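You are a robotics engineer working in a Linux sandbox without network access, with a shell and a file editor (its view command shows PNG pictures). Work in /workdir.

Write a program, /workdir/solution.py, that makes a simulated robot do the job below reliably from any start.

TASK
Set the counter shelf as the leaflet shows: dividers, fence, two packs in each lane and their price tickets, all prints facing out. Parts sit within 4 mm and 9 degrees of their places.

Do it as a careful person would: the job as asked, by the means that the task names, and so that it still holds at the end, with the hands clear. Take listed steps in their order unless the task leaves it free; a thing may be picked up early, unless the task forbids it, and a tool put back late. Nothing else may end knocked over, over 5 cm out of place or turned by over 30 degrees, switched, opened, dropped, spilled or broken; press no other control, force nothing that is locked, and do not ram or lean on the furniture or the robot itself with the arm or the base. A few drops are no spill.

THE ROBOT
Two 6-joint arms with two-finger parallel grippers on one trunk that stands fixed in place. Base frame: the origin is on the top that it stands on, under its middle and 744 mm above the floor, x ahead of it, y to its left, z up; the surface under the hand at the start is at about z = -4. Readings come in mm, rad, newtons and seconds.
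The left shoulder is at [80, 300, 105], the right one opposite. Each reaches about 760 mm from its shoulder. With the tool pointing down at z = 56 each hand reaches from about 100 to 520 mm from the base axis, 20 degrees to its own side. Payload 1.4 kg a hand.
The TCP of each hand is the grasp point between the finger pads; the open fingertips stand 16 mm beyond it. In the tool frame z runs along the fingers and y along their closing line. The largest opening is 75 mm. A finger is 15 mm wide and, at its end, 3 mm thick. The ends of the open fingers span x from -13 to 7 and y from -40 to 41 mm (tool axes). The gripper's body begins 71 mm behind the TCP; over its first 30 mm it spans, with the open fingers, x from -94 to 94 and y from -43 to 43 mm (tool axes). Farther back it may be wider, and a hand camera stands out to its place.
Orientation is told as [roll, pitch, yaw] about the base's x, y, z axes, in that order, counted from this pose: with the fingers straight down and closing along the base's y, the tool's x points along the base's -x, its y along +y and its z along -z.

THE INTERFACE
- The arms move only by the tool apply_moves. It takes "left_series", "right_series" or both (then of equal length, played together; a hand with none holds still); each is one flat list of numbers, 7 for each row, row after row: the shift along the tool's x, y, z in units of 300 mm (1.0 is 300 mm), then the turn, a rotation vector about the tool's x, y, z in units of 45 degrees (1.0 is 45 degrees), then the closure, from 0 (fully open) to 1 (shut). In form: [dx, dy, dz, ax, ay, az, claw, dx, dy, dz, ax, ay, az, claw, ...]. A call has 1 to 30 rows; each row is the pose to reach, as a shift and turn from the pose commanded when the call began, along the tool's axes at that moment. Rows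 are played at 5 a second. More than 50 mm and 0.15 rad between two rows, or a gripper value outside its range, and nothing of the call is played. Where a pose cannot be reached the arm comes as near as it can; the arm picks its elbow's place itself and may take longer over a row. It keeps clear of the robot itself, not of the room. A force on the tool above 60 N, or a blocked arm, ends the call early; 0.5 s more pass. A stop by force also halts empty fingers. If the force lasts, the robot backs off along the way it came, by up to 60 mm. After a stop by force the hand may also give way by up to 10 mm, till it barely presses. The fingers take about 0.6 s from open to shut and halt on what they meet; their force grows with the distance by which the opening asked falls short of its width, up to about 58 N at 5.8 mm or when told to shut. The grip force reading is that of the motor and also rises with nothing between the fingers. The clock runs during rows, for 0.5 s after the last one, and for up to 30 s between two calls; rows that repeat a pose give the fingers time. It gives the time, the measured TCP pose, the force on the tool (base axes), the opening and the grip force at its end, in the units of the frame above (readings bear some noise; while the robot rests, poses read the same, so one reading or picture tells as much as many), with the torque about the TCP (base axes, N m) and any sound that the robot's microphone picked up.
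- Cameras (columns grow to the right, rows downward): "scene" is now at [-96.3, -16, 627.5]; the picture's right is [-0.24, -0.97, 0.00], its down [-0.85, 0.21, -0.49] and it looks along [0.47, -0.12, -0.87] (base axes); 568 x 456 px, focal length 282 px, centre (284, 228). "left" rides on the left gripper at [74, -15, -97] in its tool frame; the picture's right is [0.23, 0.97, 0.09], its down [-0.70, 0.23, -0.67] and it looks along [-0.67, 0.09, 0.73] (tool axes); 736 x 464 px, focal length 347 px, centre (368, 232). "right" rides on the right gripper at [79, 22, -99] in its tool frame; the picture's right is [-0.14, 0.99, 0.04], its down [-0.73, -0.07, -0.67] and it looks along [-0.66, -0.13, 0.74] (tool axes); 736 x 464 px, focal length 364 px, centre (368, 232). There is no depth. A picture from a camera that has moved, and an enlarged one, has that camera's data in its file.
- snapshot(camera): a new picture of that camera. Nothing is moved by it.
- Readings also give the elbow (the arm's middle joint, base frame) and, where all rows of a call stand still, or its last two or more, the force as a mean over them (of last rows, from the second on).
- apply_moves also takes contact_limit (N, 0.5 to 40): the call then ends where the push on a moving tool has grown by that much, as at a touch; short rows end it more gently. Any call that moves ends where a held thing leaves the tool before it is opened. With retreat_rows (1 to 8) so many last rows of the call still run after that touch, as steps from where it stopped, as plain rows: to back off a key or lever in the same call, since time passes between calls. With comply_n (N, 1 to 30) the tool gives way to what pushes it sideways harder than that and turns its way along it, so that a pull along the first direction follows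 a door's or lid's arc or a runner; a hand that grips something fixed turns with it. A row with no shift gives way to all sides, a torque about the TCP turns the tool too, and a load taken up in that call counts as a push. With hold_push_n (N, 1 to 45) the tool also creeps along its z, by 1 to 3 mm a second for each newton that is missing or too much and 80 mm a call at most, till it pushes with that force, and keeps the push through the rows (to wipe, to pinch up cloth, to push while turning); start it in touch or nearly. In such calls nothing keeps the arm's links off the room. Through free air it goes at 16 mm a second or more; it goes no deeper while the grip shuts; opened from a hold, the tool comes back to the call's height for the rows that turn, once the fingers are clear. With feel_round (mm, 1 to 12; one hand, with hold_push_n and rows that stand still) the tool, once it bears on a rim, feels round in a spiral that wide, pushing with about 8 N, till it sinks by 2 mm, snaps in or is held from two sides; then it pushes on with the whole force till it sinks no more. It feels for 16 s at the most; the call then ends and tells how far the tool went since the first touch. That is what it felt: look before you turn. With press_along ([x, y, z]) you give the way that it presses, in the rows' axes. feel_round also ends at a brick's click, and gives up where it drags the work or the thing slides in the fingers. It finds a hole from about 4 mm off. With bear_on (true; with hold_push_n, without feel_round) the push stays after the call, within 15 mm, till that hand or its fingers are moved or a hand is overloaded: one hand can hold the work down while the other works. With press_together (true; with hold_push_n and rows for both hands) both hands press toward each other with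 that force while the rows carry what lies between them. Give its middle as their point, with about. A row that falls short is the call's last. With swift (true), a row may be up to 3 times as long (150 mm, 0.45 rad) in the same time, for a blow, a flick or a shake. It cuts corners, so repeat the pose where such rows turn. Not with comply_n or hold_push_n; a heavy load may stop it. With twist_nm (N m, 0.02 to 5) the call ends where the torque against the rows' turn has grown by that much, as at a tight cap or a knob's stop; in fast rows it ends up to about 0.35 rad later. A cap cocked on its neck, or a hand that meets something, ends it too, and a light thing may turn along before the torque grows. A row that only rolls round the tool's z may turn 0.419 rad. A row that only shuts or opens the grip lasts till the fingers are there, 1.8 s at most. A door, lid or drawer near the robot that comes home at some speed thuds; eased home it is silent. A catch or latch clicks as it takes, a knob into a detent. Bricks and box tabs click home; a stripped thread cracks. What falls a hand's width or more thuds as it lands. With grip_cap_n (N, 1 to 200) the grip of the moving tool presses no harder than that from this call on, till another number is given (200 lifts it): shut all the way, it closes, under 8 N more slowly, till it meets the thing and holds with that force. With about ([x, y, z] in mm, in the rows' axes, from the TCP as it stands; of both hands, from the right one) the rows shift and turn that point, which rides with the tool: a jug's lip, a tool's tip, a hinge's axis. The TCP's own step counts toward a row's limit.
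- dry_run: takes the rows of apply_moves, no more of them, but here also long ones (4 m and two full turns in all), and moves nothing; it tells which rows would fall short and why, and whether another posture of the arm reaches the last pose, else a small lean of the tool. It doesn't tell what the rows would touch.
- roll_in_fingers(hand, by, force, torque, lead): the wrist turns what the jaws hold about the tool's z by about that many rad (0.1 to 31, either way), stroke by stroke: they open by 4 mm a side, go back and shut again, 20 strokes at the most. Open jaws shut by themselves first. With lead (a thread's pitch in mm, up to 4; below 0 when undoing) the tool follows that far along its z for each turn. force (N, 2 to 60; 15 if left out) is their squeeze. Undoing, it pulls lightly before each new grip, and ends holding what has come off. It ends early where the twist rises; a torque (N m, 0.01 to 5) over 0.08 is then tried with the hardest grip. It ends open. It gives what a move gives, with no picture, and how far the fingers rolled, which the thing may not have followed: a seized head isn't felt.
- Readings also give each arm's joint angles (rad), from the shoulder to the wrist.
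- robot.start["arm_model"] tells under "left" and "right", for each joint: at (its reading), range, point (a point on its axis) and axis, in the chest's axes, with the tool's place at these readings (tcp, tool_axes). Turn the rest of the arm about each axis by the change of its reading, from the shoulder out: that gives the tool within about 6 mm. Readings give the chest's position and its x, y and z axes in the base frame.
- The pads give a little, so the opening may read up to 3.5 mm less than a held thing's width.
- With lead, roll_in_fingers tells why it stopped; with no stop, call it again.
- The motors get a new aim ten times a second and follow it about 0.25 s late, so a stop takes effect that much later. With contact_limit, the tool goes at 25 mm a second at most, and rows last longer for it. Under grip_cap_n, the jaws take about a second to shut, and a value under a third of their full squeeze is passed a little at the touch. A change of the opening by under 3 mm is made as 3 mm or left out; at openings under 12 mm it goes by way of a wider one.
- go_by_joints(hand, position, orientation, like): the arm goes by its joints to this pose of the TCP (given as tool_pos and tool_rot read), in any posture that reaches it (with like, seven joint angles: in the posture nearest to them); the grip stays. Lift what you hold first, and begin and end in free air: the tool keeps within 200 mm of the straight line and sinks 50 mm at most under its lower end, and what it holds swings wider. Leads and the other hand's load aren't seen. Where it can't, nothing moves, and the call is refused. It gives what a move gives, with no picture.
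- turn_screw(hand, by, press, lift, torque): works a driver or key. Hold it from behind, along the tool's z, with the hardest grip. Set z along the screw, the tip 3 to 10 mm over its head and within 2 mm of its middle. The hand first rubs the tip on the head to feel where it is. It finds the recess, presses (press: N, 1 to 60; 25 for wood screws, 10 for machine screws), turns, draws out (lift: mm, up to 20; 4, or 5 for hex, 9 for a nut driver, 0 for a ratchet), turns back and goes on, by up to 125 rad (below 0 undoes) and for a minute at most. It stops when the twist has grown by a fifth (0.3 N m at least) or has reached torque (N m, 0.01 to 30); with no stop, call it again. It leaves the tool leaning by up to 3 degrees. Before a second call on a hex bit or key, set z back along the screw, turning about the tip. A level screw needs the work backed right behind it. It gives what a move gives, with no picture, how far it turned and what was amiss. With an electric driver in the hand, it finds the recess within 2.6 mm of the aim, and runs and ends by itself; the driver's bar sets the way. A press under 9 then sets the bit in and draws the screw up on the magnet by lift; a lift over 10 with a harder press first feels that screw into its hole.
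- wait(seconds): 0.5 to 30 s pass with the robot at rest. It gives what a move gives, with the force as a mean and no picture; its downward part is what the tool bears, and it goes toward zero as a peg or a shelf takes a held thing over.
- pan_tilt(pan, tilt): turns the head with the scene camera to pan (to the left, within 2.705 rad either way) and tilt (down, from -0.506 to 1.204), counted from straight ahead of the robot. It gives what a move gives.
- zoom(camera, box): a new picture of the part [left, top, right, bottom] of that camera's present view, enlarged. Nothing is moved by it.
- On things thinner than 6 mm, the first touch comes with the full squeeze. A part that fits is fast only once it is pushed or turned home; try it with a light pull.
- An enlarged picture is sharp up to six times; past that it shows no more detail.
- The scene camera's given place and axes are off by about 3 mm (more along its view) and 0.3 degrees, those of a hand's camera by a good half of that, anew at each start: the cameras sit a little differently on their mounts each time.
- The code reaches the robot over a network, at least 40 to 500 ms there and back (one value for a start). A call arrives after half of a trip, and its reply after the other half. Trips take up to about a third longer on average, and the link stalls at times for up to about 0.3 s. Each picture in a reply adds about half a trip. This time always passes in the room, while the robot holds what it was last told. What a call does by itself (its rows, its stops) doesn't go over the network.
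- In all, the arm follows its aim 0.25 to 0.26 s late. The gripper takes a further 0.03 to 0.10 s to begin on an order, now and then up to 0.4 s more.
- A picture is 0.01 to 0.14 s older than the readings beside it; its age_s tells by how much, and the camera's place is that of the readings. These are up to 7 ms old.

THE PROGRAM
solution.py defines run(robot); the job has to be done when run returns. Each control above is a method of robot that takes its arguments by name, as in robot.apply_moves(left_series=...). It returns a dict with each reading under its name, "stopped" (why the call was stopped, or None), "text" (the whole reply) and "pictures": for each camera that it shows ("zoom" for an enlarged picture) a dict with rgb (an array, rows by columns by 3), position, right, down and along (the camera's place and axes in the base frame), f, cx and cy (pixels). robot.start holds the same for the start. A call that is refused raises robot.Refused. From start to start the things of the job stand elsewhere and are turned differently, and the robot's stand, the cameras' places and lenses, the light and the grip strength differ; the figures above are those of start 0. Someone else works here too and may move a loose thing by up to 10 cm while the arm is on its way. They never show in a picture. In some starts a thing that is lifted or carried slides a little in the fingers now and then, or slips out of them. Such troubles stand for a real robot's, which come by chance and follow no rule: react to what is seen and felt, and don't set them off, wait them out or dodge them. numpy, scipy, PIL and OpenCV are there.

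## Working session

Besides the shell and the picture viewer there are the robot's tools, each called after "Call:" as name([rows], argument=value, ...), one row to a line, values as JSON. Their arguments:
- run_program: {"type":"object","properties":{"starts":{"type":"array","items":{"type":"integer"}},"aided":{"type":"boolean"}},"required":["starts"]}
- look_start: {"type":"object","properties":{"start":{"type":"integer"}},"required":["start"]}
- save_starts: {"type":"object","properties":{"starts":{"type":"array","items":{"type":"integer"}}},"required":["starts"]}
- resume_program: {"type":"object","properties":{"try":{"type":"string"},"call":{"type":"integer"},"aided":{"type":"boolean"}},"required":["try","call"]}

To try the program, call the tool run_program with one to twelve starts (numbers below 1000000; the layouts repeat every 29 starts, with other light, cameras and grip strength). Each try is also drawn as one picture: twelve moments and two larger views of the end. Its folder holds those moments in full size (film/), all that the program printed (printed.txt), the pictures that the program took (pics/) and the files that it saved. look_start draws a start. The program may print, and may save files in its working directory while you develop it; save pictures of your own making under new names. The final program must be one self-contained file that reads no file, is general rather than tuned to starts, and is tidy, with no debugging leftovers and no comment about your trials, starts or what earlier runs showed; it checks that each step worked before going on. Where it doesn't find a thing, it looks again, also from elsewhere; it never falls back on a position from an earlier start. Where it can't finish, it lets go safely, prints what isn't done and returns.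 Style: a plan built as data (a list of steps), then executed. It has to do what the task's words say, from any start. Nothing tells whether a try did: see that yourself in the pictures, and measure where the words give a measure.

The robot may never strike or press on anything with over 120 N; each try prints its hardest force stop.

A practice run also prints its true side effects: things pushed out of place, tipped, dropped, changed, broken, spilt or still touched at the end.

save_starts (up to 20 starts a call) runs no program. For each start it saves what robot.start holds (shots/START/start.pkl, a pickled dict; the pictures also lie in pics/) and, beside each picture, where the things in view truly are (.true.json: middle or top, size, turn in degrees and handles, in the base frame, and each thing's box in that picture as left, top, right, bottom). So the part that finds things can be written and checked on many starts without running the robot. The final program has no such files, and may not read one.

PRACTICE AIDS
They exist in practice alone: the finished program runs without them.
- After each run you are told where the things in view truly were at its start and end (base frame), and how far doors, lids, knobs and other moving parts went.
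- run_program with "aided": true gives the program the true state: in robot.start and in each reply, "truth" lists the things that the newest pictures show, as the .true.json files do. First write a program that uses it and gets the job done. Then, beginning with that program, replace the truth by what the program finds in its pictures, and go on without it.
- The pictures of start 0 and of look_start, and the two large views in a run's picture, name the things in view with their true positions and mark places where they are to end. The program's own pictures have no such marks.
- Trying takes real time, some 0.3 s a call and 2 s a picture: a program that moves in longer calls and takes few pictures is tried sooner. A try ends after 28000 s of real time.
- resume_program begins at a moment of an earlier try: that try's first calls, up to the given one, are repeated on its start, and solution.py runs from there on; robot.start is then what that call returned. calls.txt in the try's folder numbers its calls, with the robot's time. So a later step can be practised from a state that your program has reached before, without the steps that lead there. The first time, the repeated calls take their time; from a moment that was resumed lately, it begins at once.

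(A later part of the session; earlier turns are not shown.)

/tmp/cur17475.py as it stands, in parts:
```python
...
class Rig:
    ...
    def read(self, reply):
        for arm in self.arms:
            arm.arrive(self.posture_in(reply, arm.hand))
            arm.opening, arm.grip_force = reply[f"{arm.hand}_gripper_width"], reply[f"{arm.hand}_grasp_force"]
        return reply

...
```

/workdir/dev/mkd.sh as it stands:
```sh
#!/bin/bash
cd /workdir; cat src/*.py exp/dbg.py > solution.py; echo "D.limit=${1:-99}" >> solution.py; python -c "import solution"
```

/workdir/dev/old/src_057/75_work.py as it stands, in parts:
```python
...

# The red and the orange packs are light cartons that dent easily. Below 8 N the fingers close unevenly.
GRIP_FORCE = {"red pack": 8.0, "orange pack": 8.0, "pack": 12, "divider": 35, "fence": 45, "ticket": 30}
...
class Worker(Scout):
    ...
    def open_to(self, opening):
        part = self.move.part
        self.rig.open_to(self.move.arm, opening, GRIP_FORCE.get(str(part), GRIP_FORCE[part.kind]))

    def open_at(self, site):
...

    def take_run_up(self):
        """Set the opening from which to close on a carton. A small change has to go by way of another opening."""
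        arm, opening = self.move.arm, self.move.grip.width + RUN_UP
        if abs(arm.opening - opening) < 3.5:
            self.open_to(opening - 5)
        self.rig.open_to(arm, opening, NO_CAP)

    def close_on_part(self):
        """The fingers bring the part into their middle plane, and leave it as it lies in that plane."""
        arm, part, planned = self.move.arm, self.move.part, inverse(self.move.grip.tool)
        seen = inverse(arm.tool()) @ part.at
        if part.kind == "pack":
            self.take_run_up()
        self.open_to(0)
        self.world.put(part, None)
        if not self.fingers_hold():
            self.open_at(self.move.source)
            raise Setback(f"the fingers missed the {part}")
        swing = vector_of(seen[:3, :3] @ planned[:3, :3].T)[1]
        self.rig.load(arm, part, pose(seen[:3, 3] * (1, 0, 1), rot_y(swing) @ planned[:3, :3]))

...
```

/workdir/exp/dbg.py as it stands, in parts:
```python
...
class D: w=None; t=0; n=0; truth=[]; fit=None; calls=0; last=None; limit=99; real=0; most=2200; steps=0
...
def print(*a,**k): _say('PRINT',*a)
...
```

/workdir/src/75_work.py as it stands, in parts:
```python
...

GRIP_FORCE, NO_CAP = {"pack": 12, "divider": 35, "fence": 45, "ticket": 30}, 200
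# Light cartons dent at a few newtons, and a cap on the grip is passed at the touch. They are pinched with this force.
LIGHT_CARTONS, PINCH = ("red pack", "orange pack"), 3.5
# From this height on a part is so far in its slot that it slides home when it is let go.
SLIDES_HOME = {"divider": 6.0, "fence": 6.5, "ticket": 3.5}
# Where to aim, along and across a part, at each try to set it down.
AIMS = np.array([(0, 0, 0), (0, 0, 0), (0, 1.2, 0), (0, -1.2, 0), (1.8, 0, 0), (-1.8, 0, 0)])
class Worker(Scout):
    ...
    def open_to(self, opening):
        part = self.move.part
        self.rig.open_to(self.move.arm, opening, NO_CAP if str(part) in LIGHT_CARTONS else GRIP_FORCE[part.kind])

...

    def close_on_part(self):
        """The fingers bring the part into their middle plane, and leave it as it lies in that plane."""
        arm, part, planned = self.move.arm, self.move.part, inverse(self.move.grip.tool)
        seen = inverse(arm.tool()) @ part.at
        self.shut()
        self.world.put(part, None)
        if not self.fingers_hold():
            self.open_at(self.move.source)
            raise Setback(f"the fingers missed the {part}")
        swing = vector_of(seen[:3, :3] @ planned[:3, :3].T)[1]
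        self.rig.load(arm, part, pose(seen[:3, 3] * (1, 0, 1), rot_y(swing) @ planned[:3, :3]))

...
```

Call:
resume_program(try="058_start118", call=56)

```text
start 118: the program ran to its end; ended at 188 s after 90 calls; force stops 0; side effects: lane tape is still touched; picture: runs/060_start118/film.png
truly, at the start (base frame, mm): counter shelf middle [367.0, -149.0, 52.0], turned 103.0 degrees; shelf divider middle [238.0, 159.0, 19.0], turned -79.0 degrees; shelf divider middle [229.0, 131.0, 19.0], turned -72.0 degrees; shelf divider middle [239.0, 82.0, 19.0], turned -79.0 degrees; front fence middle [246.0, -138.0, 14.0], turned -79.0 degrees; tape pack middle [405.0, -384.0, 29.0], turned -163.0 degrees; tape pack middle [293.0, 209.0, 29.0], turned -30.0 degrees; red price ticket middle [296.0, -363.0, 14.0], turned -79.0 degrees; crayon box middle [488.0, -96.0, 36.0], turned -179.0 degrees; crayon box middle [332.0, 301.0, 36.0], turned -20.0 degrees; yellow price ticket middle [339.0, -347.0, 14.0], turned 101.0 degrees; chalk box middle [218.0, -375.0, 32.0], turned 5.0 degrees; chalk box middle [231.0, 280.0, 32.0], turned 151.0 degrees; blue price ticket middle [355.0, -425.0, 14.0], turned 101.0 degrees; glue stick pack middle [492.0, -179.0, 34.0], turned -136.0 degrees; glue stick pack middle [225.0, -500.0, 34.0], turned -133.0 degrees
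truly, at the end (base frame, mm): counter shelf middle [367.0, -149.0, 52.0], turned 103.0 degrees; tape pack middle [402.0, -383.0, 31.0], turned -163.0 degrees; red price ticket middle [296.0, -363.0, 14.0], turned -79.0 degrees; crayon box middle [332.0, 301.0, 36.0], turned -20.0 degrees; yellow price ticket middle [339.0, -347.0, 14.0], turned 101.0 degrees; chalk box middle [218.0, -375.0, 32.0], turned 5.0 degrees; blue price ticket middle [355.0, -425.0, 14.0], turned 101.0 degrees; orange price ticket middle [322.0, -431.0, 14.0], turned -72.0 degrees; leaflet middle [650.0, -112.0, 135.0], turned -77.0 degrees
right 47.9 52.9
47.0(2.3)>47.8/4.0 47.8(2.3)>48.1/2.4 47.0(2.3)>47.8/4.0 47.8(2.3)>48.1/2.3 
47.2(2.3)>47.8/3.6 46.7(2.3)>47.5/4.0 46.4(2.3)>47.0/4.2 47.2(2.3)>47.5/2.3 L15>47.5/2.1 H>47.5/2.5 L-15>47.5/2.1 
46.4(2.3)>47.0/4.2 STOP[ stopped in row 1 (right hand): the held thing left ]46.1(2.3)>46.7/4.8 45.9(2.3)>46.7/4.0 46.7(2.3)>47.0/1.9 L15>47.0/3.0 H>47.0/2.8 L-15>47.0/3.0 
45.9(2.3)>46.7/4.3 STOP[ stopped in row 1 (right hand): the held thing left ]45.6(2.3)>46.4/4.7 46.4(2.3)>46.7/2.7 45.9(2.3)>46.4/4.1 L15>46.4/4.1 H>46.4/4.1 L-15>46.4/3.8
```

```bash
cd /workdir && grep -n -B3 -A2 "held thing" runs/060_start118/calls.txt | cut -c1-330; cat exp/dbg.py | head -80
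```

```text
# ---- debug layer (not in the final file)
import pickle, traceback, time
np.set_printoptions(precision=1, suppress=True, linewidth=220)
class D: w=None; t=0; n=0; truth=[]; fit=None; calls=0; last=None; limit=99; real=0; most=2200; steps=0
def _wrap(cls,name,after):
    f=getattr(cls,name)
    def g(self,*a,**k):
        try: r=f(self,*a,**k)
        except Setback: after(self,'FAIL',*a,**k); raise
        after(self,r,*a,**k); return r
    setattr(cls,name,g)
def _p6(T): return np.r_[T[:3,3],np.degrees(vector_of(T[:3,:3]))]
def _say(*a):
    with open('log.txt','a') as f: _print(f'{D.t:6.0f} c{D.calls}',*a,file=f)
_print=print
def print(*a,**k): _say('PRINT',*a)
_KIND={'shelf divider':'divider','front fence':'fence','tape pack':'red pack','crayon box':'yellow pack','chalk box':'blue pack','glue stick pack':'orange pack'}
class _Spy:
    def __init__(s,r): s._r=r; s.start=r.start; s.Refused=r.Refused
    def __getattr__(s,n):
        f=getattr(s._r,n)
        def g(*a,**k):
            D.calls+=1; D.real+=n!='dry_run'
            if D.real==D.most: raise _Stop
            r=f(*a,**k)
            with open('replies.pkl','ab') as o: pickle.dump((D.calls,n,k,{a:b for a,b in r.items() if a not in('pictures','truth')},{c:{a:b for a,b in p.items() if a!='rgb'} for c,p in r.get('pictures',{}).items()}),o)
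            if r.get('truth'):
                D.truth=r['truth']
                with open('truth.txt','a') as o: _print(D.calls,__import__('json').dumps(r['truth']),file=o)
            if r.get('stopped'): _say('STOPPED',r['stopped'])
            for line in r.get('text','').splitlines():
                if any(w in line.lower() for w in ('sound','thud','click','heard')): _say('SOUND',line[:200])
            return r
        return g
def _judge(robot):
    seen=[]
    w=D.w.world; rig=D.w.rig
    if not w.lanes: return
    for part in ([(85,120),(-70,-55),(20,50)],[(85,120),(-190,-60),(20,50)],[(-160,160),(-80,80),(0,130)]):
        rig.close_view(boxes(part).placed(w.shelf.at,w.shelf.scale)); t=D.truth
        for x in (t['things'] if isinstance(t,dict) else t):
            if not any(x['name']==y['name'] and np.allclose(x.get('centre',0),y.get('centre',0),atol=2) for y in seen): seen.append(x)
    sh=[x for x in seen if x['name']=='counter shelf']
    if not sh: return
    sh=sh[0]; k=sh['size'][0]/285.6; S=pose((*sh['centre'][:2],sh['foot_top_z'][0]),rot_z(math.radians(sh['yaw']))); out=[]; good=0
    for st in build_plan(w.lanes):
        name=(st.colour+' ' if st.colour else '')+st.kind; best=None
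        for x in seen:
            if _KIND.get(x['name'],x['name'].replace(' price',''))==name:
                d=apply(inverse(S),x['centre'])-np.array([st.x*k,st.y*k,15*k+x['size'][2]/2]); a=(x['yaw']-sh['yaw']+180)%360-180
                if st.kind in('divider','fence'): a=(a+90)%180-90
                if best is None or np.linalg.norm(d)<np.linalg.norm(best[0]): best=(d,a,x['tilt'])
        ok=best is not None and np.linalg.norm(best[0])<3.6 and abs(best[1])<8 and best[2]<8; good+=ok
        _say('JUDGE',name,best,ok)
        if not ok and len(out)<2: out.append(f'{name} {best and (best[0].round(1).tolist(),*best[1:])}')
    _print('judge',good,out[:5])
def _shot(fit,tag):
    D.n+=1
    for k,v in enumerate(fit.views):
        im=v.rgb.copy(); P,W,B,_=fit.edges(v)
        if len(P):
            _,o,c=v.edge_offsets(P,W,B,2); g=c*np.exp(-(o/1.2)**2)>.4
            for u,ok in zip(v.pixels(P),g): cv2.circle(im,tuple(map(int,u*16)),12,(0,255,0) if ok else (255,0,255),-1,cv2.LINE_AA,4)
        cv2.imwrite(f'f{D.n:03d}{tag}{k}.jpg',im[:,:,::-1],[1,80])
    return f'#{D.n} s{fit.support:.2f}/{fit.seen}'
def _set(s,r,*a,**k): D.fit=s
_wrap(Fit,'refine',_set); _wrap(Fit,'search',_set)
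def _read(s,r,*a): D.t=r['time']; D.last=r
_wrap(Rig,'read',_read)
def _init(s,r,*a): D.w=s
_wrap(Worker,'__init__',_init)
def _err(part,at):
    """estimate minus truth, in the shelf's axes"""
    t=D.truth; t=t['things'] if isinstance(t,dict) else t; w=D.w.world
    for x in t:
        if x['name']=='counter shelf' and 'centre' in x: D.sh=x
    c=[x for x in t if 'centre' in x and _KIND.get(x['name'],x['name'].replace(' price',''))==str(part)]
    if not c or at is None or not hasattr(D,'sh'): return ''
```

```bash
cd /workdir && ls runs/060_start118; sed -n 40,92p runs/060_start118/calls.txt | cut -c1-200; cat runs/060_start118/printed.txt | head -3
```

```text
calls.txt
film
film.png
printed.txt
solution.py
40 53.1 s zoom
41 53.3 s snapshot
42 59.9 s apply_moves
43 60.0 s zoom
44 60.1 s snapshot
45 60.3 s zoom
46 60.5 s snapshot
47 68.7 s apply_moves
48 68.8 s zoom
49 68.9 s snapshot
50 70.5 s apply_moves
51 70.6 s snapshot
52 74.0 s apply_moves
53 74.1 s snapshot
54 77.9 s apply_moves
55 77.9 s snapshot
56 79.3 s apply_moves
57 80.6 s apply_moves
58 81.5 s apply_moves
59 82.3 s apply_moves
60 83.1 s apply_moves
61 84.3 s apply_moves
62 85.3 s apply_moves
63 86.2 s apply_moves
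64 87.0 s apply_moves
65 87.8 s apply_moves
66 88.5 s apply_moves
67 89.5 s apply_moves
68 90.4 s apply_moves
69 91.2 s apply_moves
70 91.9 s apply_moves
71 92.7 s apply_moves
72 93.7 s apply_moves
73 94.4 s apply_moves
74 95.2 s apply_moves
75 95.9 s apply_moves
76 96.7 s apply_moves
77 97.6 s apply_moves
78 98.6 s apply_moves
79 99.3 s apply_moves
80 100.1 s apply_moves
81 101.4 s apply_moves
82 102.3 s apply_moves
83 103.3 s apply_moves
84 104.0 s apply_moves
85 104.8 s apply_moves
86 106.0 s apply_moves
87 106.8 s apply_moves
88 107.8 s apply_moves
89 108.5 s apply_moves
90 109.3 s apply_moves
91 110.5 s apply_moves
92 111.5 s apply_moves
right 47.9 52.9
47.0(2.3)>47.8/4.0 47.8(2.3)>48.1/2.4 47.0(2.3)>47.8/4.0 47.8(2.3)>48.1/2.3 
47.2(2.3)>47.8/3.6 46.7(2.3)>47.5/4.0 46.4(2.3)>47.0/4.2 47.2(2.3)>47.5/2.3 L15>47.5/2.1 H>47.5/2.5 L-15>47.5/2.1 
```

```bash
cd /workdir && sed -n 96,146p runs/060_start118/calls.txt | awk '{printf "%s:%.1f%s  ", $1, $2-p, (NF>4?" "$5$6$7$8:""); p=$2} END{print ""}'; cat runs/059_start116/printed.txt; grep -h -B1 -A1 "STOPPED" runs/058_start*/log.txt | cut -c1-220 | head -40; cat dev/pm.py
```

```text
96:115.4  97:2.5  98:6.6  99:2.5  100:0.8  101:1.0  102:0.7  103:0.8  104:0.7  105:1.0  106:0.9  107:0.8  108:0.7  109:1.0  110:0.9  111:1.0  112:0.7  113:0.8  114:1.3  115:0.7  116:1.0  117:0.7  118:0.8  119:1.2  120:2.6  121:6.6  122:2.5  123:1.0  124:0.9  125:0.8  126:0.7  127:0.8  128:0.9  129:0.8  130:0.7  131:0.8  132:1.0  133:1.0  134:0.9  135:0.8  136:0.8  137:0.7  138:1.0  139:0.9  140:0.8  141:0.7  142:0.8  143:2.6  144:6.5  145:2.6  146:2.9  
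36.1(2.3)>36.1/0.1 36.1(2.3)>36.1/0.2 36.1(2.3)>36.1/0.1 36.1(2.3)>36.1/0.7 36.1(2.3)>36.1/0.2 36.1(2.3)>36.1/0.1 
35.2(2.3)>35.4/2.1 35.4(1.7)>35.6/1.0 34.7(2.3)>35.2/3.5 35.4(2.3)>35.6/1.2 35.6(2.3)>35.6/0.4 34.7(2.3)>35.2/4.3 
34.3(2.3)>35.2/4.5 34.3(2.3)>35.2/5.6 STOP34.3(2.3)>35.2/5.6 STOP34.3(2.3)>35.2/5.9 STOP34.3(2.3)>35.2/5.8 STOP34.3(2.3)>35.2/5.9 
STOP34.3(2.3)>35.2/5.9 STOP34.3(2.3)>35.2/5.4 STOP34.3(2.3)>35.2/5.7 STOP34.3(2.3)>35.2/5.4 STOP34.3(2.3)>35.2/5.3 STOP34.3(2.3)>35.2/5.8 
33.1(2.3)>35.0/10.2 33.8(2.3)>35.2/7.6 34.0(2.3)>35.2/5.7 33.1(2.3)>35.0/10.1 33.8(2.3)>35.2/7.2 34.0(2.3)>35.2/6.2 
33.1(2.3)>35.0/10.3 32.9(2.3)>34.7/10.8 32.9(2.3)>34.7/11.4 32.9(2.3)>34.7/11.3 32.9(2.3)>34.7/11.8 32.9(2.3)>34.5/12.9 
  2634 c1149   open 52.8 52.3 0.1
  2634 c1150 STOPPED stopped in row 3 (left hand): the held thing left the tool; the commanded pose is now the measured one
  2635 c1150   open 47.8 48.0 2.9
--
  4758 c2034   open 51.8 51.4 0.0
  4758 c2035 STOPPED stopped in row 3 (right hand): the held thing left the tool; the commanded pose is now the measured one
  4759 c2035   open 46.8 46.8 3.1
--
   125 c76   open 56.0 56.1 0.0
   125 c77 STOPPED stopped in row 2 (right hand): the held thing left the tool; the commanded pose is now the measured one
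   125 c77 SOUND heard: crack
--
   547 c303   open 56.0 56.1 0.1
   547 c304 STOPPED stopped in row 1 (left hand): the held thing left the tool; the commanded pose is now the measured one
   548 c304   open 51.0 49.8 7.1
--
   586 c324   open 56.0 56.1 0.1
   586 c325 STOPPED stopped in row 2 (right hand): the held thing left the tool; the commanded pose is now the measured one
   588 c325   open 51.0 49.8 6.8
--
   908 c504   locate l True s0.53/786 [-0.7 -2.1  1.1 -0.   0.5 -0.5]
   908 c505 STOPPED stopped in row 2 (left hand): the held thing left the tool; the commanded pose is now the measured one
   908 c505 SOUND heard: crack
--
  1234 c682   open 42.2 42.2 0.1
  1234 c683 STOPPED stopped in row 3 (right hand): the held thing left the tool; the commanded pose is now the measured one
  1236 c683   open 37.2 37.0 0.1
--
  1617 c889   refit orange pack True #208 s0.51/161 [ 0.7  1.   0.4  0.   0.  -0.2] front 0.1 top 1.7 False ERR [ 2.8  2.2 -5.4] t0
  1617 c890 STOPPED stopped in row 2 (left hand): the held thing left the tool; the commanded pose is now the measured one
  1619 c890   open 42.1 42.2 0.0
--
  4368 c2382   open 56.0 56.1 0.1
  4368 c2383 STOPPED stopped in row 2 (left hand): the held thing left the tool; the commanded pose is now the measured one
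  4369 c2383   open 51.0 50.2 9.5
--
   662 c682   open 58.6 58.1 0.0
   662 c683 STOPPED stopped in row 3 (right hand): the held thing left the tool; the commanded pose is now the measured one
   664 c683   open 53.6 53.8 3.0
--
import sys,glob
n=int(sys.argv[2])
for run in sorted(glob.glob('/workdir/runs/'+sys.argv[1])):
    print('==',run[14:]); out=[]; k=0
    for l in open(run+'/log.txt'):
        w=l.split()
        if len(w)<4: continue
        if w[2]=='MOVE':
            k+=1
            if k>n: break
            out.append('\n'+w[3][0]+':')
        elif w[2]=='open': out.append(f'{w[3]}>{w[4]}'+(f'/{w[5]}' if float(w[5])>.4 else ''))
        elif w[2]=='REPEAT': out.append('|')
        elif w[2]=='SOUND': out.append('!'+w[4])
        elif w[2]=='STOPPED': out.append('STOP')
        elif w[2]=='PRINT' and 'stopped' not in l: out.append('['+' '.join(w[4:])[:30]+']')
    print(' '.join(out))
```

```bash
cd /workdir && cat > exp/g2.py <<'EOF'
import numpy as np
from scipy.spatial.transform import Rotation
class S: o=f=0
def run(robot):
    global HAND,W
    s=robot.start; S.robot=robot
    HAND,W=[(h,w) for h,o,w in (('right',52.9,47.9),('left',60,54.8),('right',41.1,36.1),('right',53.7,48.5)) if abs(s[h+'_gripper_width']-o)<.45][0]
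    print(HAND,W,s[HAND+'_gripper_width'])
    try: test()
    except StopIteration: pass
    robot.pan_tilt(pan=2.6,tilt=-.5)
def got(r):
    S.o,S.f=r[HAND+'_gripper_width'],r[HAND+'_grasp_force']; S.r=r
    if r['stopped']: print('STOP',end='')
    if 'heard: crack' in r['text']: print(f'CRACK >{S.o}/{S.f}'); raise StopIteration
def send(rows,**k): got(S.robot.apply_moves(**{HAND+'_series':[float(x) for x in rows]},**k))
def ask(o): S.c=1-min(max(o,0),75)/75
def act(o,cap=200,n=1):
    ask(o); send([0,0,0,0,0,0,S.c]*n,grip_cap_n=cap)
def bob(h=6,n=12):
    R=Rotation.from_euler('xyz',S.r[HAND+'_tool_rot']).as_matrix()@np.diag([-1,1,-1])
    up=R.T@[0,0,1]
    send([x for k in range(1,n+1) for x in (*(up*h*np.sin(np.pi*k/n)/300),0,0,0,S.c)])
    print(f'~{S.o}/{S.f}',end=' ')
def step(say=True):
    o=S.o
    for d in (2.3,2.6,2.8):
        act(o-d)
        if S.o<o-.6 or S.f>1: break
    if say: print(f'{o-3:.1f}{"" if d==2.3 else (d,)}>{S.o}/{S.f}',end=' ')
EOF
cat exp/g2.py > solution.py; cat >> solution.py <<'EOF'
def test():
    for depth in (1.0,1.5,2.0,2.5):
        for k in range(3):
            act(W+8+k%3); act(W-depth+3); step(); bob()
            ask(S.o-.8); bob(); bob(); ask(S.o+.7); bob(); print()
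EOF
grep "c14[3-5] " runs/058_start116/log.txt | cut -c1-100
```

```text
   176 c143   glide 8 off [-0.5 -0.3 -0.9] trim [ 0.   0.  -0.2]
   176 c144   locate r True s0.74/524 [-0.5  0.4  0.1 -0.   0.1 -0. ]
   176 c144   refit red pack True #22 s0.86/180 [-0.3  0.1 -0.   0.   0.1 -0. ] front 0.8 False ERR 
   178 c145   open 40.3 40.0 0.1
```

Call:
resume_program(try="058_start116", call=145)

```text
start 116: the program crashed; ended at 178 s after 0 calls; force stops 0; side effects: none; picture: runs/061_start116/film.png
truly, at the start (base frame, mm): counter shelf middle [297.0, -155.0, 56.0], turned 176.0 degrees; shelf divider middle [192.0, 202.0, 23.0], turned -93.0 degrees; shelf divider middle [203.0, 166.0, 23.0], turned -94.0 degrees; shelf divider middle [196.0, 133.0, 23.0], turned -89.0 degrees; front fence middle [140.0, -96.0, 17.0], turned -94.0 degrees; tape pack middle [251.0, -270.0, 33.0], turned 116.0 degrees; tape pack middle [66.0, 111.0, 33.0], turned 29.0 degrees; crayon box middle [-25.0, -228.0, 40.0], turned 33.0 degrees; crayon box middle [410.0, -415.0, 40.0], turned 101.0 degrees; yellow price ticket middle [147.0, -311.0, 17.0], turned -98.0 degrees; chalk box middle [231.0, 269.0, 36.0], turned -44.0 degrees; chalk box middle [66.0, -142.0, 36.0], turned 41.0 degrees; glue stick pack middle [293.0, 123.0, 38.0], turned 116.0 degrees; glue stick pack middle [198.0, -506.0, 38.0], turned 161.0 degrees; orange price ticket middle [176.0, -322.0, 17.0], turned 86.0 degrees; tester sign middle [433.0, 383.0, 53.0], turned -94.0 degrees
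truly, at the end (base frame, mm): counter shelf middle [297.0, -155.0, 56.0], turned 176.0 degrees; shelf divider middle [192.0, 202.0, 23.0], turned -93.0 degrees; shelf divider middle [203.0, 166.0, 23.0], turned -94.0 degrees; shelf divider middle [196.0, 133.0, 23.0], turned -89.0 degrees; front fence middle [140.0, -96.0, 17.0], turned -94.0 degrees; tape pack middle [251.0, -270.0, 33.0], turned 116.0 degrees; tape pack middle [66.0, 111.0, 33.0], turned 29.0 degrees; red price ticket middle [170.0, -397.0, 17.0], turned -94.0 degrees; crayon box middle [-25.0, -228.0, 40.0], turned 33.0 degrees; crayon box middle [410.0, -415.0, 40.0], turned 101.0 degrees; yellow price ticket middle [147.0, -311.0, 17.0], turned -98.0 degrees; chalk box middle [231.0, 269.0, 36.0], turned -44.0 degrees; chalk box middle [66.0, -142.0, 36.0], turned 41.0 degrees; blue price ticket middle [125.0, -393.0, 17.0], turned 86.0 degrees; glue stick pack middle [293.0, 123.0, 38.0], turned 116.0 degrees; orange price ticket middle [176.0, -322.0, 17.0], turned 86.0 degrees
Traceback (most recent call last):
  File "solution.py", line 7, in run
    HAND,W=[(h,w) for h,o,w in (('right',52.9,47.9),('left',60,54.8),('right',41.1,36.1),('right',53.7,48.5)) if abs(s[h+'_gripper_width']-o)<.45][0]
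           ~~~~~~~~~~~~~~~~~~~~~~~~~~~~~~~~~~~~~~~~~~~~~~~~~~~~~~~~~~~~~~~~~~~~~~~~~~~~~~~~~~~~~~~~~~~~~~~~~~~~~~~~~~~~~~~~~~~~~~~~~~~~~~~~~~~~~~~^^^
IndexError: list index out of range
```

```bash
cd /workdir && grep "c19[5-6] " runs/058_start58/log.txt | cut -c1-100; sed -i "s/('right',41.1,36.1)/('right',40.0,36.1)/" exp/g2.py solution.py
```

```text
   155 c195   locate r True s0.82/373 [ 0.3 -0.   0.   0.1 -0.   0. ]
   155 c195   refit red pack True #21 s0.91/156 [ 0.2 -0.   0.   0.  -0.   0.1] front 4.2 False ERR 
   156 c196   open 53.2 53.1 0.0
```

Call:
resume_program(try="058_start116", call=145)

```text
start 116: the program ran to its end; ended at 237 s after 27 calls; force stops 0; side effects: lane tape broken; the hand isn't clear of lane tape; picture: runs/062_start116/film.png
truly, at the start (base frame, mm): counter shelf middle [297.0, -155.0, 56.0], turned 176.0 degrees; shelf divider middle [192.0, 202.0, 23.0], turned -93.0 degrees; shelf divider middle [203.0, 166.0, 23.0], turned -94.0 degrees; shelf divider middle [196.0, 133.0, 23.0], turned -89.0 degrees; front fence middle [140.0, -96.0, 17.0], turned -94.0 degrees; tape pack middle [251.0, -270.0, 33.0], turned 116.0 degrees; tape pack middle [66.0, 111.0, 33.0], turned 29.0 degrees; crayon box middle [-25.0, -228.0, 40.0], turned 33.0 degrees; crayon box middle [410.0, -415.0, 40.0], turned 101.0 degrees; yellow price ticket middle [147.0, -311.0, 17.0], turned -98.0 degrees; chalk box middle [231.0, 269.0, 36.0], turned -44.0 degrees; chalk box middle [66.0, -142.0, 36.0], turned 41.0 degrees; glue stick pack middle [293.0, 123.0, 38.0], turned 116.0 degrees; glue stick pack middle [198.0, -506.0, 38.0], turned 161.0 degrees; orange price ticket middle [176.0, -322.0, 17.0],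 turned 86.0 degrees; tester sign middle [433.0, 383.0, 53.0], turned -94.0 degrees
truly, at the end (base frame, mm): counter shelf middle [297.0, -155.0, 56.0], turned 176.0 degrees; tape pack middle [251.0, -270.0, 33.0], turned 116.0 degrees; red price ticket middle [170.0, -397.0, 17.0], turned -94.0 degrees; crayon box middle [410.0, -415.0, 40.0], turned 101.0 degrees; yellow price ticket middle [147.0, -311.0, 17.0], turned -98.0 degrees; blue price ticket middle [125.0, -393.0, 17.0], turned 86.0 degrees; orange price ticket middle [176.0, -322.0, 17.0], turned 86.0 degrees; leaflet middle [548.0, -127.0, 125.0], turned -94.0 degrees
right 36.1 40.0
35.0>35.4/3.0 ~35.4/2.5 STOP~34.5/5.3 ~34.5/5.3 ~35.4/0.0 
35.4>35.4/0.1 ~35.4/0.1 ~35.4/0.2 ~35.4/0.1 ~35.4/0.0 
35.4>35.4/0.1 ~35.4/0.2 ~35.4/0.1 ~35.4/0.2 ~35.4/0.0 
34.5>34.7/2.3 ~34.7/2.1 CRACK >33.6/0.1
```

```bash
cd /workdir && sed -i "s/('right',53.7,48.5)/('right',53.1,48.5)/" exp/g2.py && cat >> exp/g2.py <<'EOF'
def pin():
    s=S.robot.start
    try: got(S.robot.go_by_joints(hand=HAND,position=[s[HAND+'_tool_pos'][0],s[HAND+'_tool_pos'][1],s[HAND+'_tool_pos'][2]+2],orientation=s[HAND+'_tool_rot'])); print(f'P{S.o}/{S.f}',end=' ')
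    except S.robot.Refused as e: print('refused',str(e)[:40])
EOF
cat exp/g2.py > solution.py; cat >> solution.py <<'EOF'
def test():
    for depth in (1.0,1.5,2.0,2.5,3.0):
        for k in range(4):
            act(W+8+k%3); act(W-depth+3); step(); bob(6,30); pin(); bob(); print()
EOF
```

```text
(no output)
```

Call:
resume_program(try="058_start116", call=145)

```text
start 116: the program ran to its end; ended at 461 s after 121 calls; force stops 0; side effects: lane tape is still touched; picture: runs/063_start116/film.png
truly, at the start (base frame, mm): counter shelf middle [297.0, -155.0, 56.0], turned 176.0 degrees; shelf divider middle [192.0, 202.0, 23.0], turned -93.0 degrees; shelf divider middle [203.0, 166.0, 23.0], turned -94.0 degrees; shelf divider middle [196.0, 133.0, 23.0], turned -89.0 degrees; front fence middle [140.0, -96.0, 17.0], turned -94.0 degrees; tape pack middle [251.0, -270.0, 33.0], turned 116.0 degrees; tape pack middle [66.0, 111.0, 33.0], turned 29.0 degrees; crayon box middle [-25.0, -228.0, 40.0], turned 33.0 degrees; crayon box middle [410.0, -415.0, 40.0], turned 101.0 degrees; yellow price ticket middle [147.0, -311.0, 17.0], turned -98.0 degrees; chalk box middle [231.0, 269.0, 36.0], turned -44.0 degrees; chalk box middle [66.0, -142.0, 36.0], turned 41.0 degrees; glue stick pack middle [293.0, 123.0, 38.0], turned 116.0 degrees; glue stick pack middle [198.0, -506.0, 38.0], turned 161.0 degrees; orange price ticket middle [176.0, -322.0, 17.0], turned 86.0 degrees; tester sign middle [433.0, 383.0, 53.0], turned -94.0 degrees
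truly, at the end (base frame, mm): counter shelf middle [297.0, -155.0, 56.0], turned 176.0 degrees; tape pack middle [252.0, -270.0, 33.0], turned 116.0 degrees; red price ticket middle [170.0, -397.0, 17.0], turned -94.0 degrees; crayon box middle [410.0, -415.0, 40.0], turned 101.0 degrees; yellow price ticket middle [147.0, -311.0, 17.0], turned -98.0 degrees; blue price ticket middle [125.0, -393.0, 17.0], turned 86.0 degrees; orange price ticket middle [176.0, -322.0, 17.0], turned 86.0 degrees; leaflet middle [548.0, -127.0, 125.0], turned -94.0 degrees
right 36.1 40.0
35.0>35.4/3.0 ~35.4/2.8 P35.4/2.5 ~35.4/2.9 
35.4>35.6/1.6 ~35.6/1.1 P35.6/1.8 ~35.6/1.1 
STOP34.5>35.2/3.6 ~35.2/4.2 P35.2/4.3 ~35.2/4.2 
35.4>35.6/1.2 ~35.6/1.6 P35.6/1.9 ~35.6/1.9 
STOP34.5>35.2/3.9 ~35.2/3.6 P35.2/4.4 ~35.2/4.2 
34.3>35.2/5.2 ~35.2/5.0 P35.2/5.1 ~35.2/4.5 
34.3>35.2/5.7 STOP~35.2/6.4 P35.2/5.6 ~35.2/5.5 
STOP34.3>35.2/5.6 ~35.2/5.8 P35.2/6.4 ~35.2/5.2 
STOP34.3>35.2/5.3 ~35.2/6.2 P35.2/5.2 ~35.2/6.0 
STOP34.3>35.2/5.5 ~35.2/5.4 P35.2/5.2 ~35.2/5.6 
STOP34.3>35.2/5.1 ~35.2/6.1 P35.2/6.5 ~35.2/5.9 
STOP34.3>35.2/6.0 ~35.2/5.8 P35.2/6.2 ~35.2/6.0 
33.1>35.0/9.8 ~35.0/9.9 P35.0/9.4 ~35.0/10.2 
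33.8>35.2/7.0 ~35.2/7.4 P35.2/6.9 ~35.2/7.1 
34.0>35.2/6.6 ~35.2/5.8 P35.2/6.4 ~35.2/6.0 
33.1>35.0/10.4 ~35.0/9.6 P35.0/9.7 ~35.0/10.4 
32.9>34.7/10.9 ~34.7/10.9 P34.7/11.0 ~34.7/10.5 
STOP32.9>33.8/2.3 ~33.8/3.2 P33.8/3.2 ~33.8/3.2 
32.6>33.6/5.1 ~33.6/4.7 P33.6/5.1 ~33.6/4.1 
33.6>33.8/1.2 ~33.8/1.9 P33.8/2.1 ~33.8/1.2
```

```bash
cd /workdir && grep -n "MOST_PLAY\|LEAST_PLAY" src/*.py | head; grep -n -A12 "def press_in" src/*.py; sed -n 80,200p exp/dbg.py
```

```text
src/60_plan.py:17:LEAST_PLAY, MOST_PLAY = 7.0, 18.0
src/60_plan.py:143:        gaps = self.gaps(postures, grip.width + LEAST_PLAY, part.body(inverse(grip.tool)))
src/60_plan.py:212:                and Room(world, arm).route(arm.q, take[1], grip.width + LEAST_PLAY))
src/75_work.py:52:        space = Room(self.world, arm, [self.move.part]).gaps(self.postures(site)[:2], width + LEAST_PLAY)[:, 1].min()
src/75_work.py:53:        self.open_to(width + np.clip(space + LEAST_PLAY / 2, LEAST_PLAY, MOST_PLAY))
src/75_work.py:250:        self.open_to(self.move.grip.width + LEAST_PLAY)
src/22_things.py:143:    def press_in(self, axis, by):
src/22_things.py-144-        """Note that a carton has become so much narrower along this axis."""
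src/22_things.py-145-        if self.kind == "pack":
src/22_things.py-146-            self.give = np.maximum(self.give + by * np.abs(axis).round(), 0)
src/22_things.py-147-            self.shape = box_shape(self.size - self.give / self.scale)
src/22_things.py-148-
src/22_things.py-149-
src/22_things.py-150-def bodies(things, but=()):
src/22_things.py-151-    return joined(thing.body() for thing in things if thing.at is not None and thing not in but)
    if not c or at is None or not hasattr(D,'sh'): return ''
    k=D.sh['size'][0]/285.6; S=pose((*D.sh['centre'][:2],D.sh['centre'][2]-64*k),rot_z(math.radians(D.sh['yaw'])))
    mine=(inverse(w.shelf.at)@at)[:3,3]*k/w.shelf.scale
    d,x=min(((mine-apply(inverse(S),x['centre']),x) for x in c),key=lambda e:np.linalg.norm(e[0]))
    return f"ERR {d} t{x['tilt']}"
_ch=lambda:D.fit.change[:6]*[1,1,1,57,57,57]
_wrap(Arm,'locate',lambda s,r,v,sc,noise:_say('  locate' if noise>1 else '  shelf',s.hand[0],r,_shot(D.fit,'loc') if not r or s.sightings<6 or noise<1 else f's{D.fit.support:.2f}/{D.fit.seen}',_ch()))
_wrap(Arm,'watch_part',lambda s,r,*a:_say('  part',r,s.errors[SLIDE]*[1,1,1,57,57,57]))
_wrap(Scout,'watch_shelf',lambda s,r,*a:(r=='FAIL' or D.fit.support<.65 or np.abs(D.fit.change[:2]).max()>.6) and _say('  watch',_shot(D.fit,'w'),D.fit.change[[0,1,5]]*[1,1,57]))
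_wrap(Scout,'refit',lambda s,r,p,*a,**k:_say('  refit',p,r,_shot(D.fit,'re'),_ch(),f'front {p.front:.1f}'+f' top {p.top:.1f}'*int(p.top<99),p.seat is not None and _p6(p.seat),_err(p,p.at)))
def _hold(s,r,*a,**k):
    m=s.move; T=m.arm.tool()@m.arm.held()
    _say('  hold',m.part.kind,_p6(m.arm.held()@m.grip.tool),'foot',_p6(inverse(m.target.at@pose(-UP*m.part.half[2]))@T@pose(-UP*m.part.half[2])),_err(m.part,T),'F',D.last[m.arm.hand+'_force'])
_wrap(Worker,'check_hold',_hold)
_wrap(Rig,'glide',lambda s,r,arm,P:_say('  glide',len(P),'off',(arm.tool(arm.q)-arm.tool(P[-1]))[:3,3],'trim',s.trim[arm]))
_wrap(Rig,'open_to',lambda s,r,arm,o,*a:_say('  open',round(o,1),arm.opening,D.last[arm.hand+'_grasp_force']))
_wrap(Scout,'survey',lambda s,r,*a:_say('survey missing',[str(p) for p in s.world.missing]))
_wrap(Scout,'search',lambda s,r,*a:_say('search missing',[str(p) for p in s.world.missing]))
_wrap(Scout,'hunt',lambda s,r,p:_say('HUNT',p,p.at is not None and (p.at[:3,3].round(),p.at[2,:3].round(2).tolist()),f'top {p.top:.1f} front {p.front:.1f}',_err(p,p.at)))
_any=find_anyhow
def find_anyhow(views,p,*a):
    m,at=_any(views,p,*a); _say('  anyhow',p,len(views),round(m,2),at is not None and at[:3,3].round(),_err(p,at)); return m,at
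_choose=choose_next_move
def choose_next_move(world,arms,parts,*a,**k):
    m=_choose(world,arms,parts,*a,**k); D.n+=1
    pickle.dump(_plain((world,arms,parts,a)),open(f'state{D.n:03d}.pkl','wb')) if m is None else 0
    _say('MOVE',parts[0],m and (m.arm.hand,'shelf' if m.target.seat is not None else 'relay' if m.target.at[2,2]>.9 else 'roll',round(float(m.cost),1),m.source and m.source.at[:2,3].round().tolist(),m.target.at[:2,3].round().tolist(),'z',m.grip.tool[:3,2].round(2).tolist(),'y',m.grip.tool[:3,1].round().tolist()))
    return m
def _plain(o):
    if isinstance(o,(World,Arm,Thing,Boxes,Shape,Grip,Move,Site)): return {'__c':type(o).__name__,'__id':id(o),**{k:_plain(v) for k,v in vars(o).items() if k!='is_allowed'}}
    if isinstance(o,(list,tuple)): return [_plain(v) for v in o]
    return o
_carry=work_at
class _Stop(BaseException): pass
def work_at(worker,step,*a):
    if step.is_done(worker.world): return True
    if D.steps>=D.limit: raise _Stop
    D.steps+=1; r=_carry(worker,step,*a); _say('STEP',step.kind,step.colour,step.is_done(worker.world)); return r
_run=run
def run(robot):
    spy=_Spy(robot); pickle.dump(robot.start,open('start.pkl','wb'))
    try: _run(spy)
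    except _Stop: pass
    except Exception: traceback.print_exc(file=__import__('sys').stdout,limit=-3); _say(traceback.format_exc())
    for a in D.w.rig.arms: _say(a.hand,a.errors[:20]*np.repeat([1000,1,1000,1,1000],[8,3,3,3,3]))
    _print('cpu',round(time.process_time()),'calls',D.calls)
    if D.truth:
        _judge(robot); robot.pan_tilt(pan=2.6,tilt=-.5)
```

```bash
cd /workdir && cat src/80_job.py
```

```text
# ---------------------------------------------------------------------------
# The plan
# ---------------------------------------------------------------------------

# How far off its place a part may seem: distance and angle, with room for the cameras' errors.
TOLERANCE = (3.0, math.radians(6))
MOST_TURNS = 5
# What may end an action early: a setback, or a picture that leaves too little to reckon with.
MISHAPS = (Setback, ValueError, IndexError, cv2.error)


@dataclass(eq=False)
class Step:
    """One part to be put at (x, y) of the shelf, turned by yaw."""
    stage: str
    kind: str
    colour: str
    x: float
    y: float
    yaw: float = 0.0
    turns: int = 0  # how often it has been worked at

    def __str__(self):
        return f"{self.colour or ''} {self.kind}".strip()

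    def seat(self, part):
        """The part's pose in the shelf's frame."""
        return pose(np.array([self.x, self.y, SEAT_LEVEL]) * part.scale + UP * part.half[2], rot_z(self.yaw))

    def met_by(self, part, tolerance=TOLERANCE):
        return str(part) == str(self) and part.seat is not None and any(
            np.all(np.less(gap(part.seat @ turn, self.seat(part)), tolerance)) for turn in part.likenesses)

    def claims(self, part):
        """Whether the part is roughly at this step's place."""
        return self.met_by(part, (12.0, math.radians(30)))

    def is_done(self, world):
        return any(map(self.met_by, world.parts))


def build_plan(lanes):
    """The leaflet's steps. In each row the low packs go first, so that the fingers find room beside the others."""
    lane_x = {colour: (lane - 1.5) * LANE_PITCH for lane, colour in enumerate(lanes)}
    plan = [Step("dividers", "divider", None, x, DIVIDER_Y, math.pi / 2) for x in (-LANE_PITCH, 0, LANE_PITCH)]
    plan += [Step("fence", "fence", None, 0, FENCE_Y)]
    for stage, y in (("back row", BACK_ROW_Y), ("front row", FRONT_ROW_Y)):
        plan += [Step(stage, "pack", colour, lane_x[colour], y) for colour in sorted(lanes, key=PACK_HEIGHT.get)]
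    return plan + [Step("tickets", "ticket", colour, lane_x[colour], TICKET_Y) for colour in lanes]


def advance(worker, step, plan):
    """Make one move toward the step's end."""
    world, arms = worker.world, worker.rig.arms
    worker.watch_shelf()
    if worker.is_holding:
        worker.show_part()
        move = choose_move(world, arms, [worker.move.part], step.seat(worker.move.part), worker.move)
        if move is None:
            raise Setback(f"no way is found to set the {step} down")
        return worker.leave(move)
    worker.watch_loose_parts()
    for part in world.missing:
        if part.last is not None:
            worker.hunt(part)
    parts = [part for part in world.parts
             if str(part) == str(step) and not any(other.claims(part) for other in plan if other is not step)]
    if all(part.at is None for part in parts) or world.missing != worker.given_up:
        worker.survey()
    parts = [part for part in parts if part.at is not None]
    if not parts:
        raise Setback(f"no {step} is to be seen")
    for part in parts:
        worker.check_facing(part)
    move = choose_next_move(world, arms, parts, step.seat(parts[0]))
    if move is None:
        raise Setback(f"no way is found to bring the {step} to its place")
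    if move.arm.sightings < ENOUGH_SIGHTINGS:
        return worker.calibrate(move.arm)
    worker.take(move)
    worker.watch_shelf()
    return worker.leave(move)


def put_aside(worker):
    """Stand the held part on a free spot of the table."""
    move = choose_way_aside(worker.world, worker.move.part, worker.move.present_hold(worker.world))
    if move is None:
        raise Setback(f"no spot is found for the {worker.move.part}")
    worker.leave(move)


def attempt(worker, action, *arguments):
    """Do an action; if it meets a setback, tell of it and free the hand. Returns whether it went through."""
    try:
        action(worker, *arguments)
    except MISHAPS as mishap:
        print(f"Setback: {mishap}.")
        worker.back_off()
        return False
    return True


def insist(worker, action):
    """Attempt an action till it goes through, three times at the most."""
    return any(attempt(worker, action) for _ in range(3))


def persist(worker, is_done, action, *arguments):
    """Repeat an action till its end is reached, or it has met too many setbacks. Returns whether it is reached."""
    setbacks = 0
    for _ in range(12):
        if is_done() or setbacks >= 5:
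            break
        setbacks += not attempt(worker, action, *arguments)
    return is_done()


def work_at(worker, step, plan):
    """Give a step one turn. Returns whether the hands are free afterwards."""
    step.turns += 1
    persist(worker, lambda: step.is_done(worker.world), advance, step, plan)
    return any(persist(worker, lambda: not worker.is_holding, action) for action in (put_aside, Worker.lay_down))


def carry_out(worker, steps, plan):
    """Do these steps and check them; what is amiss gets another turn. Returns whether the hands are free."""
    for _ in range(3):
        due = [step for step in steps if step.turns < MOST_TURNS and not step.is_done(worker.world)]
        if not due:
            break
        if not all(work_at(worker, step, plan) for step in due):
            return False
        insist(worker, Worker.review)
    return True


def run(robot):
    """Read the leaflet, build the plan from it, and carry that out stage by stage."""
    worker = Worker(robot)
    world = worker.world
    for arm in worker.rig.arms:
        with suppress(Setback):
            worker.rig.wake(arm)
    if not persist(worker, lambda: world.lanes, Worker.survey):
        print("Not done: the shelf and its leaflet were not found, so nothing was moved.")
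        return
    plan = build_plan(world.lanes)
    begun = []
    for _, stage in itertools.groupby(plan, key=lambda step: step.stage):
        begun += stage
        if not carry_out(worker, begun, plan):
            break
    insist(worker, Worker.park)
    undone = [f"{step} ({step.stage})" for step in plan if not step.is_done(world)]
    print(f"Not done: {', '.join(undone)}." if undone else "The shelf is set as the leaflet shows.")
```

```bash
cd /workdir && cp dev/old/src_057/75_work.py src/75_work.py && python3 - <<'EOF'
p='src/75_work.py'; s=open(p).read()
a=s.index('# The red and the orange packs'); b=s.index('# From this height on')
s=s[:a]+'''GRIP_FORCE, NO_CAP = {"pack": 12, "divider": 35, "fence": 45, "ticket": 30}, 200
# Light cartons dent at a few newtons, and a cap on the grip is passed at the touch. They are pinched with this force.
LIGHT_CARTONS, PINCH = ("red pack", "orange pack"), 6.5
# The fingers' least step. They make it, and press no further, when they are asked for a little less.
FINGER_STEP = 3.0
'''+s[b:]
s=s.replace('''        self.rig.open_to(self.move.arm, opening, GRIP_FORCE.get(str(part), GRIP_FORCE[part.kind]))
''','''        is_exact = str(part) in LIGHT_CARTONS and opening > 0
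        self.rig.open_to(self.move.arm, opening, NO_CAP if is_exact else GRIP_FORCE[part.kind])
''')
a=s.index('    def take_run_up'); b=s.index('    def close_on_part')
s=s[:a]+'''    def touch_at(self, opening):
        """Come to about this opening by the fingers' least step. Returns the opening that this step aims at."""
        arm = self.move.arm
        self.open_to(opening + 2.5 * FINGER_STEP)
        self.open_to(opening + FINGER_STEP)
        before = arm.opening
        for share in (0.77, 0.87, 0.95):
            with suppress(Setback):  # the robot may take so light a touch for a lost hold
                self.open_to(before - share * FINGER_STEP)
            if arm.opening < before - 0.6 or arm.grip_force > 1:
                break
        return before - FINGER_STEP

    def pinch(self):
        """Try narrower and narrower openings on a light carton, till it is held or it begins to give."""
        arm, opening, last_force = self.move.arm, self.move.grip.width + 0.5, 0
        for _ in range(6):
            opening = self.touch_at(opening) - (PINCH - arm.grip_force) / 5
            if arm.grip_force > PINCH - 1.5 or min(arm.grip_force, last_force) > 2.5:
                break
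            last_force = arm.grip_force

'''+s[b:]
s=s.replace('''        if part.kind == "pack":
            self.take_run_up()
        self.open_to(0)
''','''        if str(part) in LIGHT_CARTONS:
            self.pinch()
        else:
            self.open_to(0)
''')
open(p,'w').write(s)
EOF
cat > exp/e40.py <<'EOF'

_bp=build_plan
def build_plan(lanes): return [s for s in _bp(lanes) if s.kind=='pack' and s.colour in('red','orange')]
D.most=800
def _judge(robot): D.truth=[]; robot.pan_tilt(pan=2.6,tilt=-.5)
EOF
bash dev/mkd.sh && cat exp/e40.py >> solution.py && python -c "import solution"
```

```text
(no output)
```

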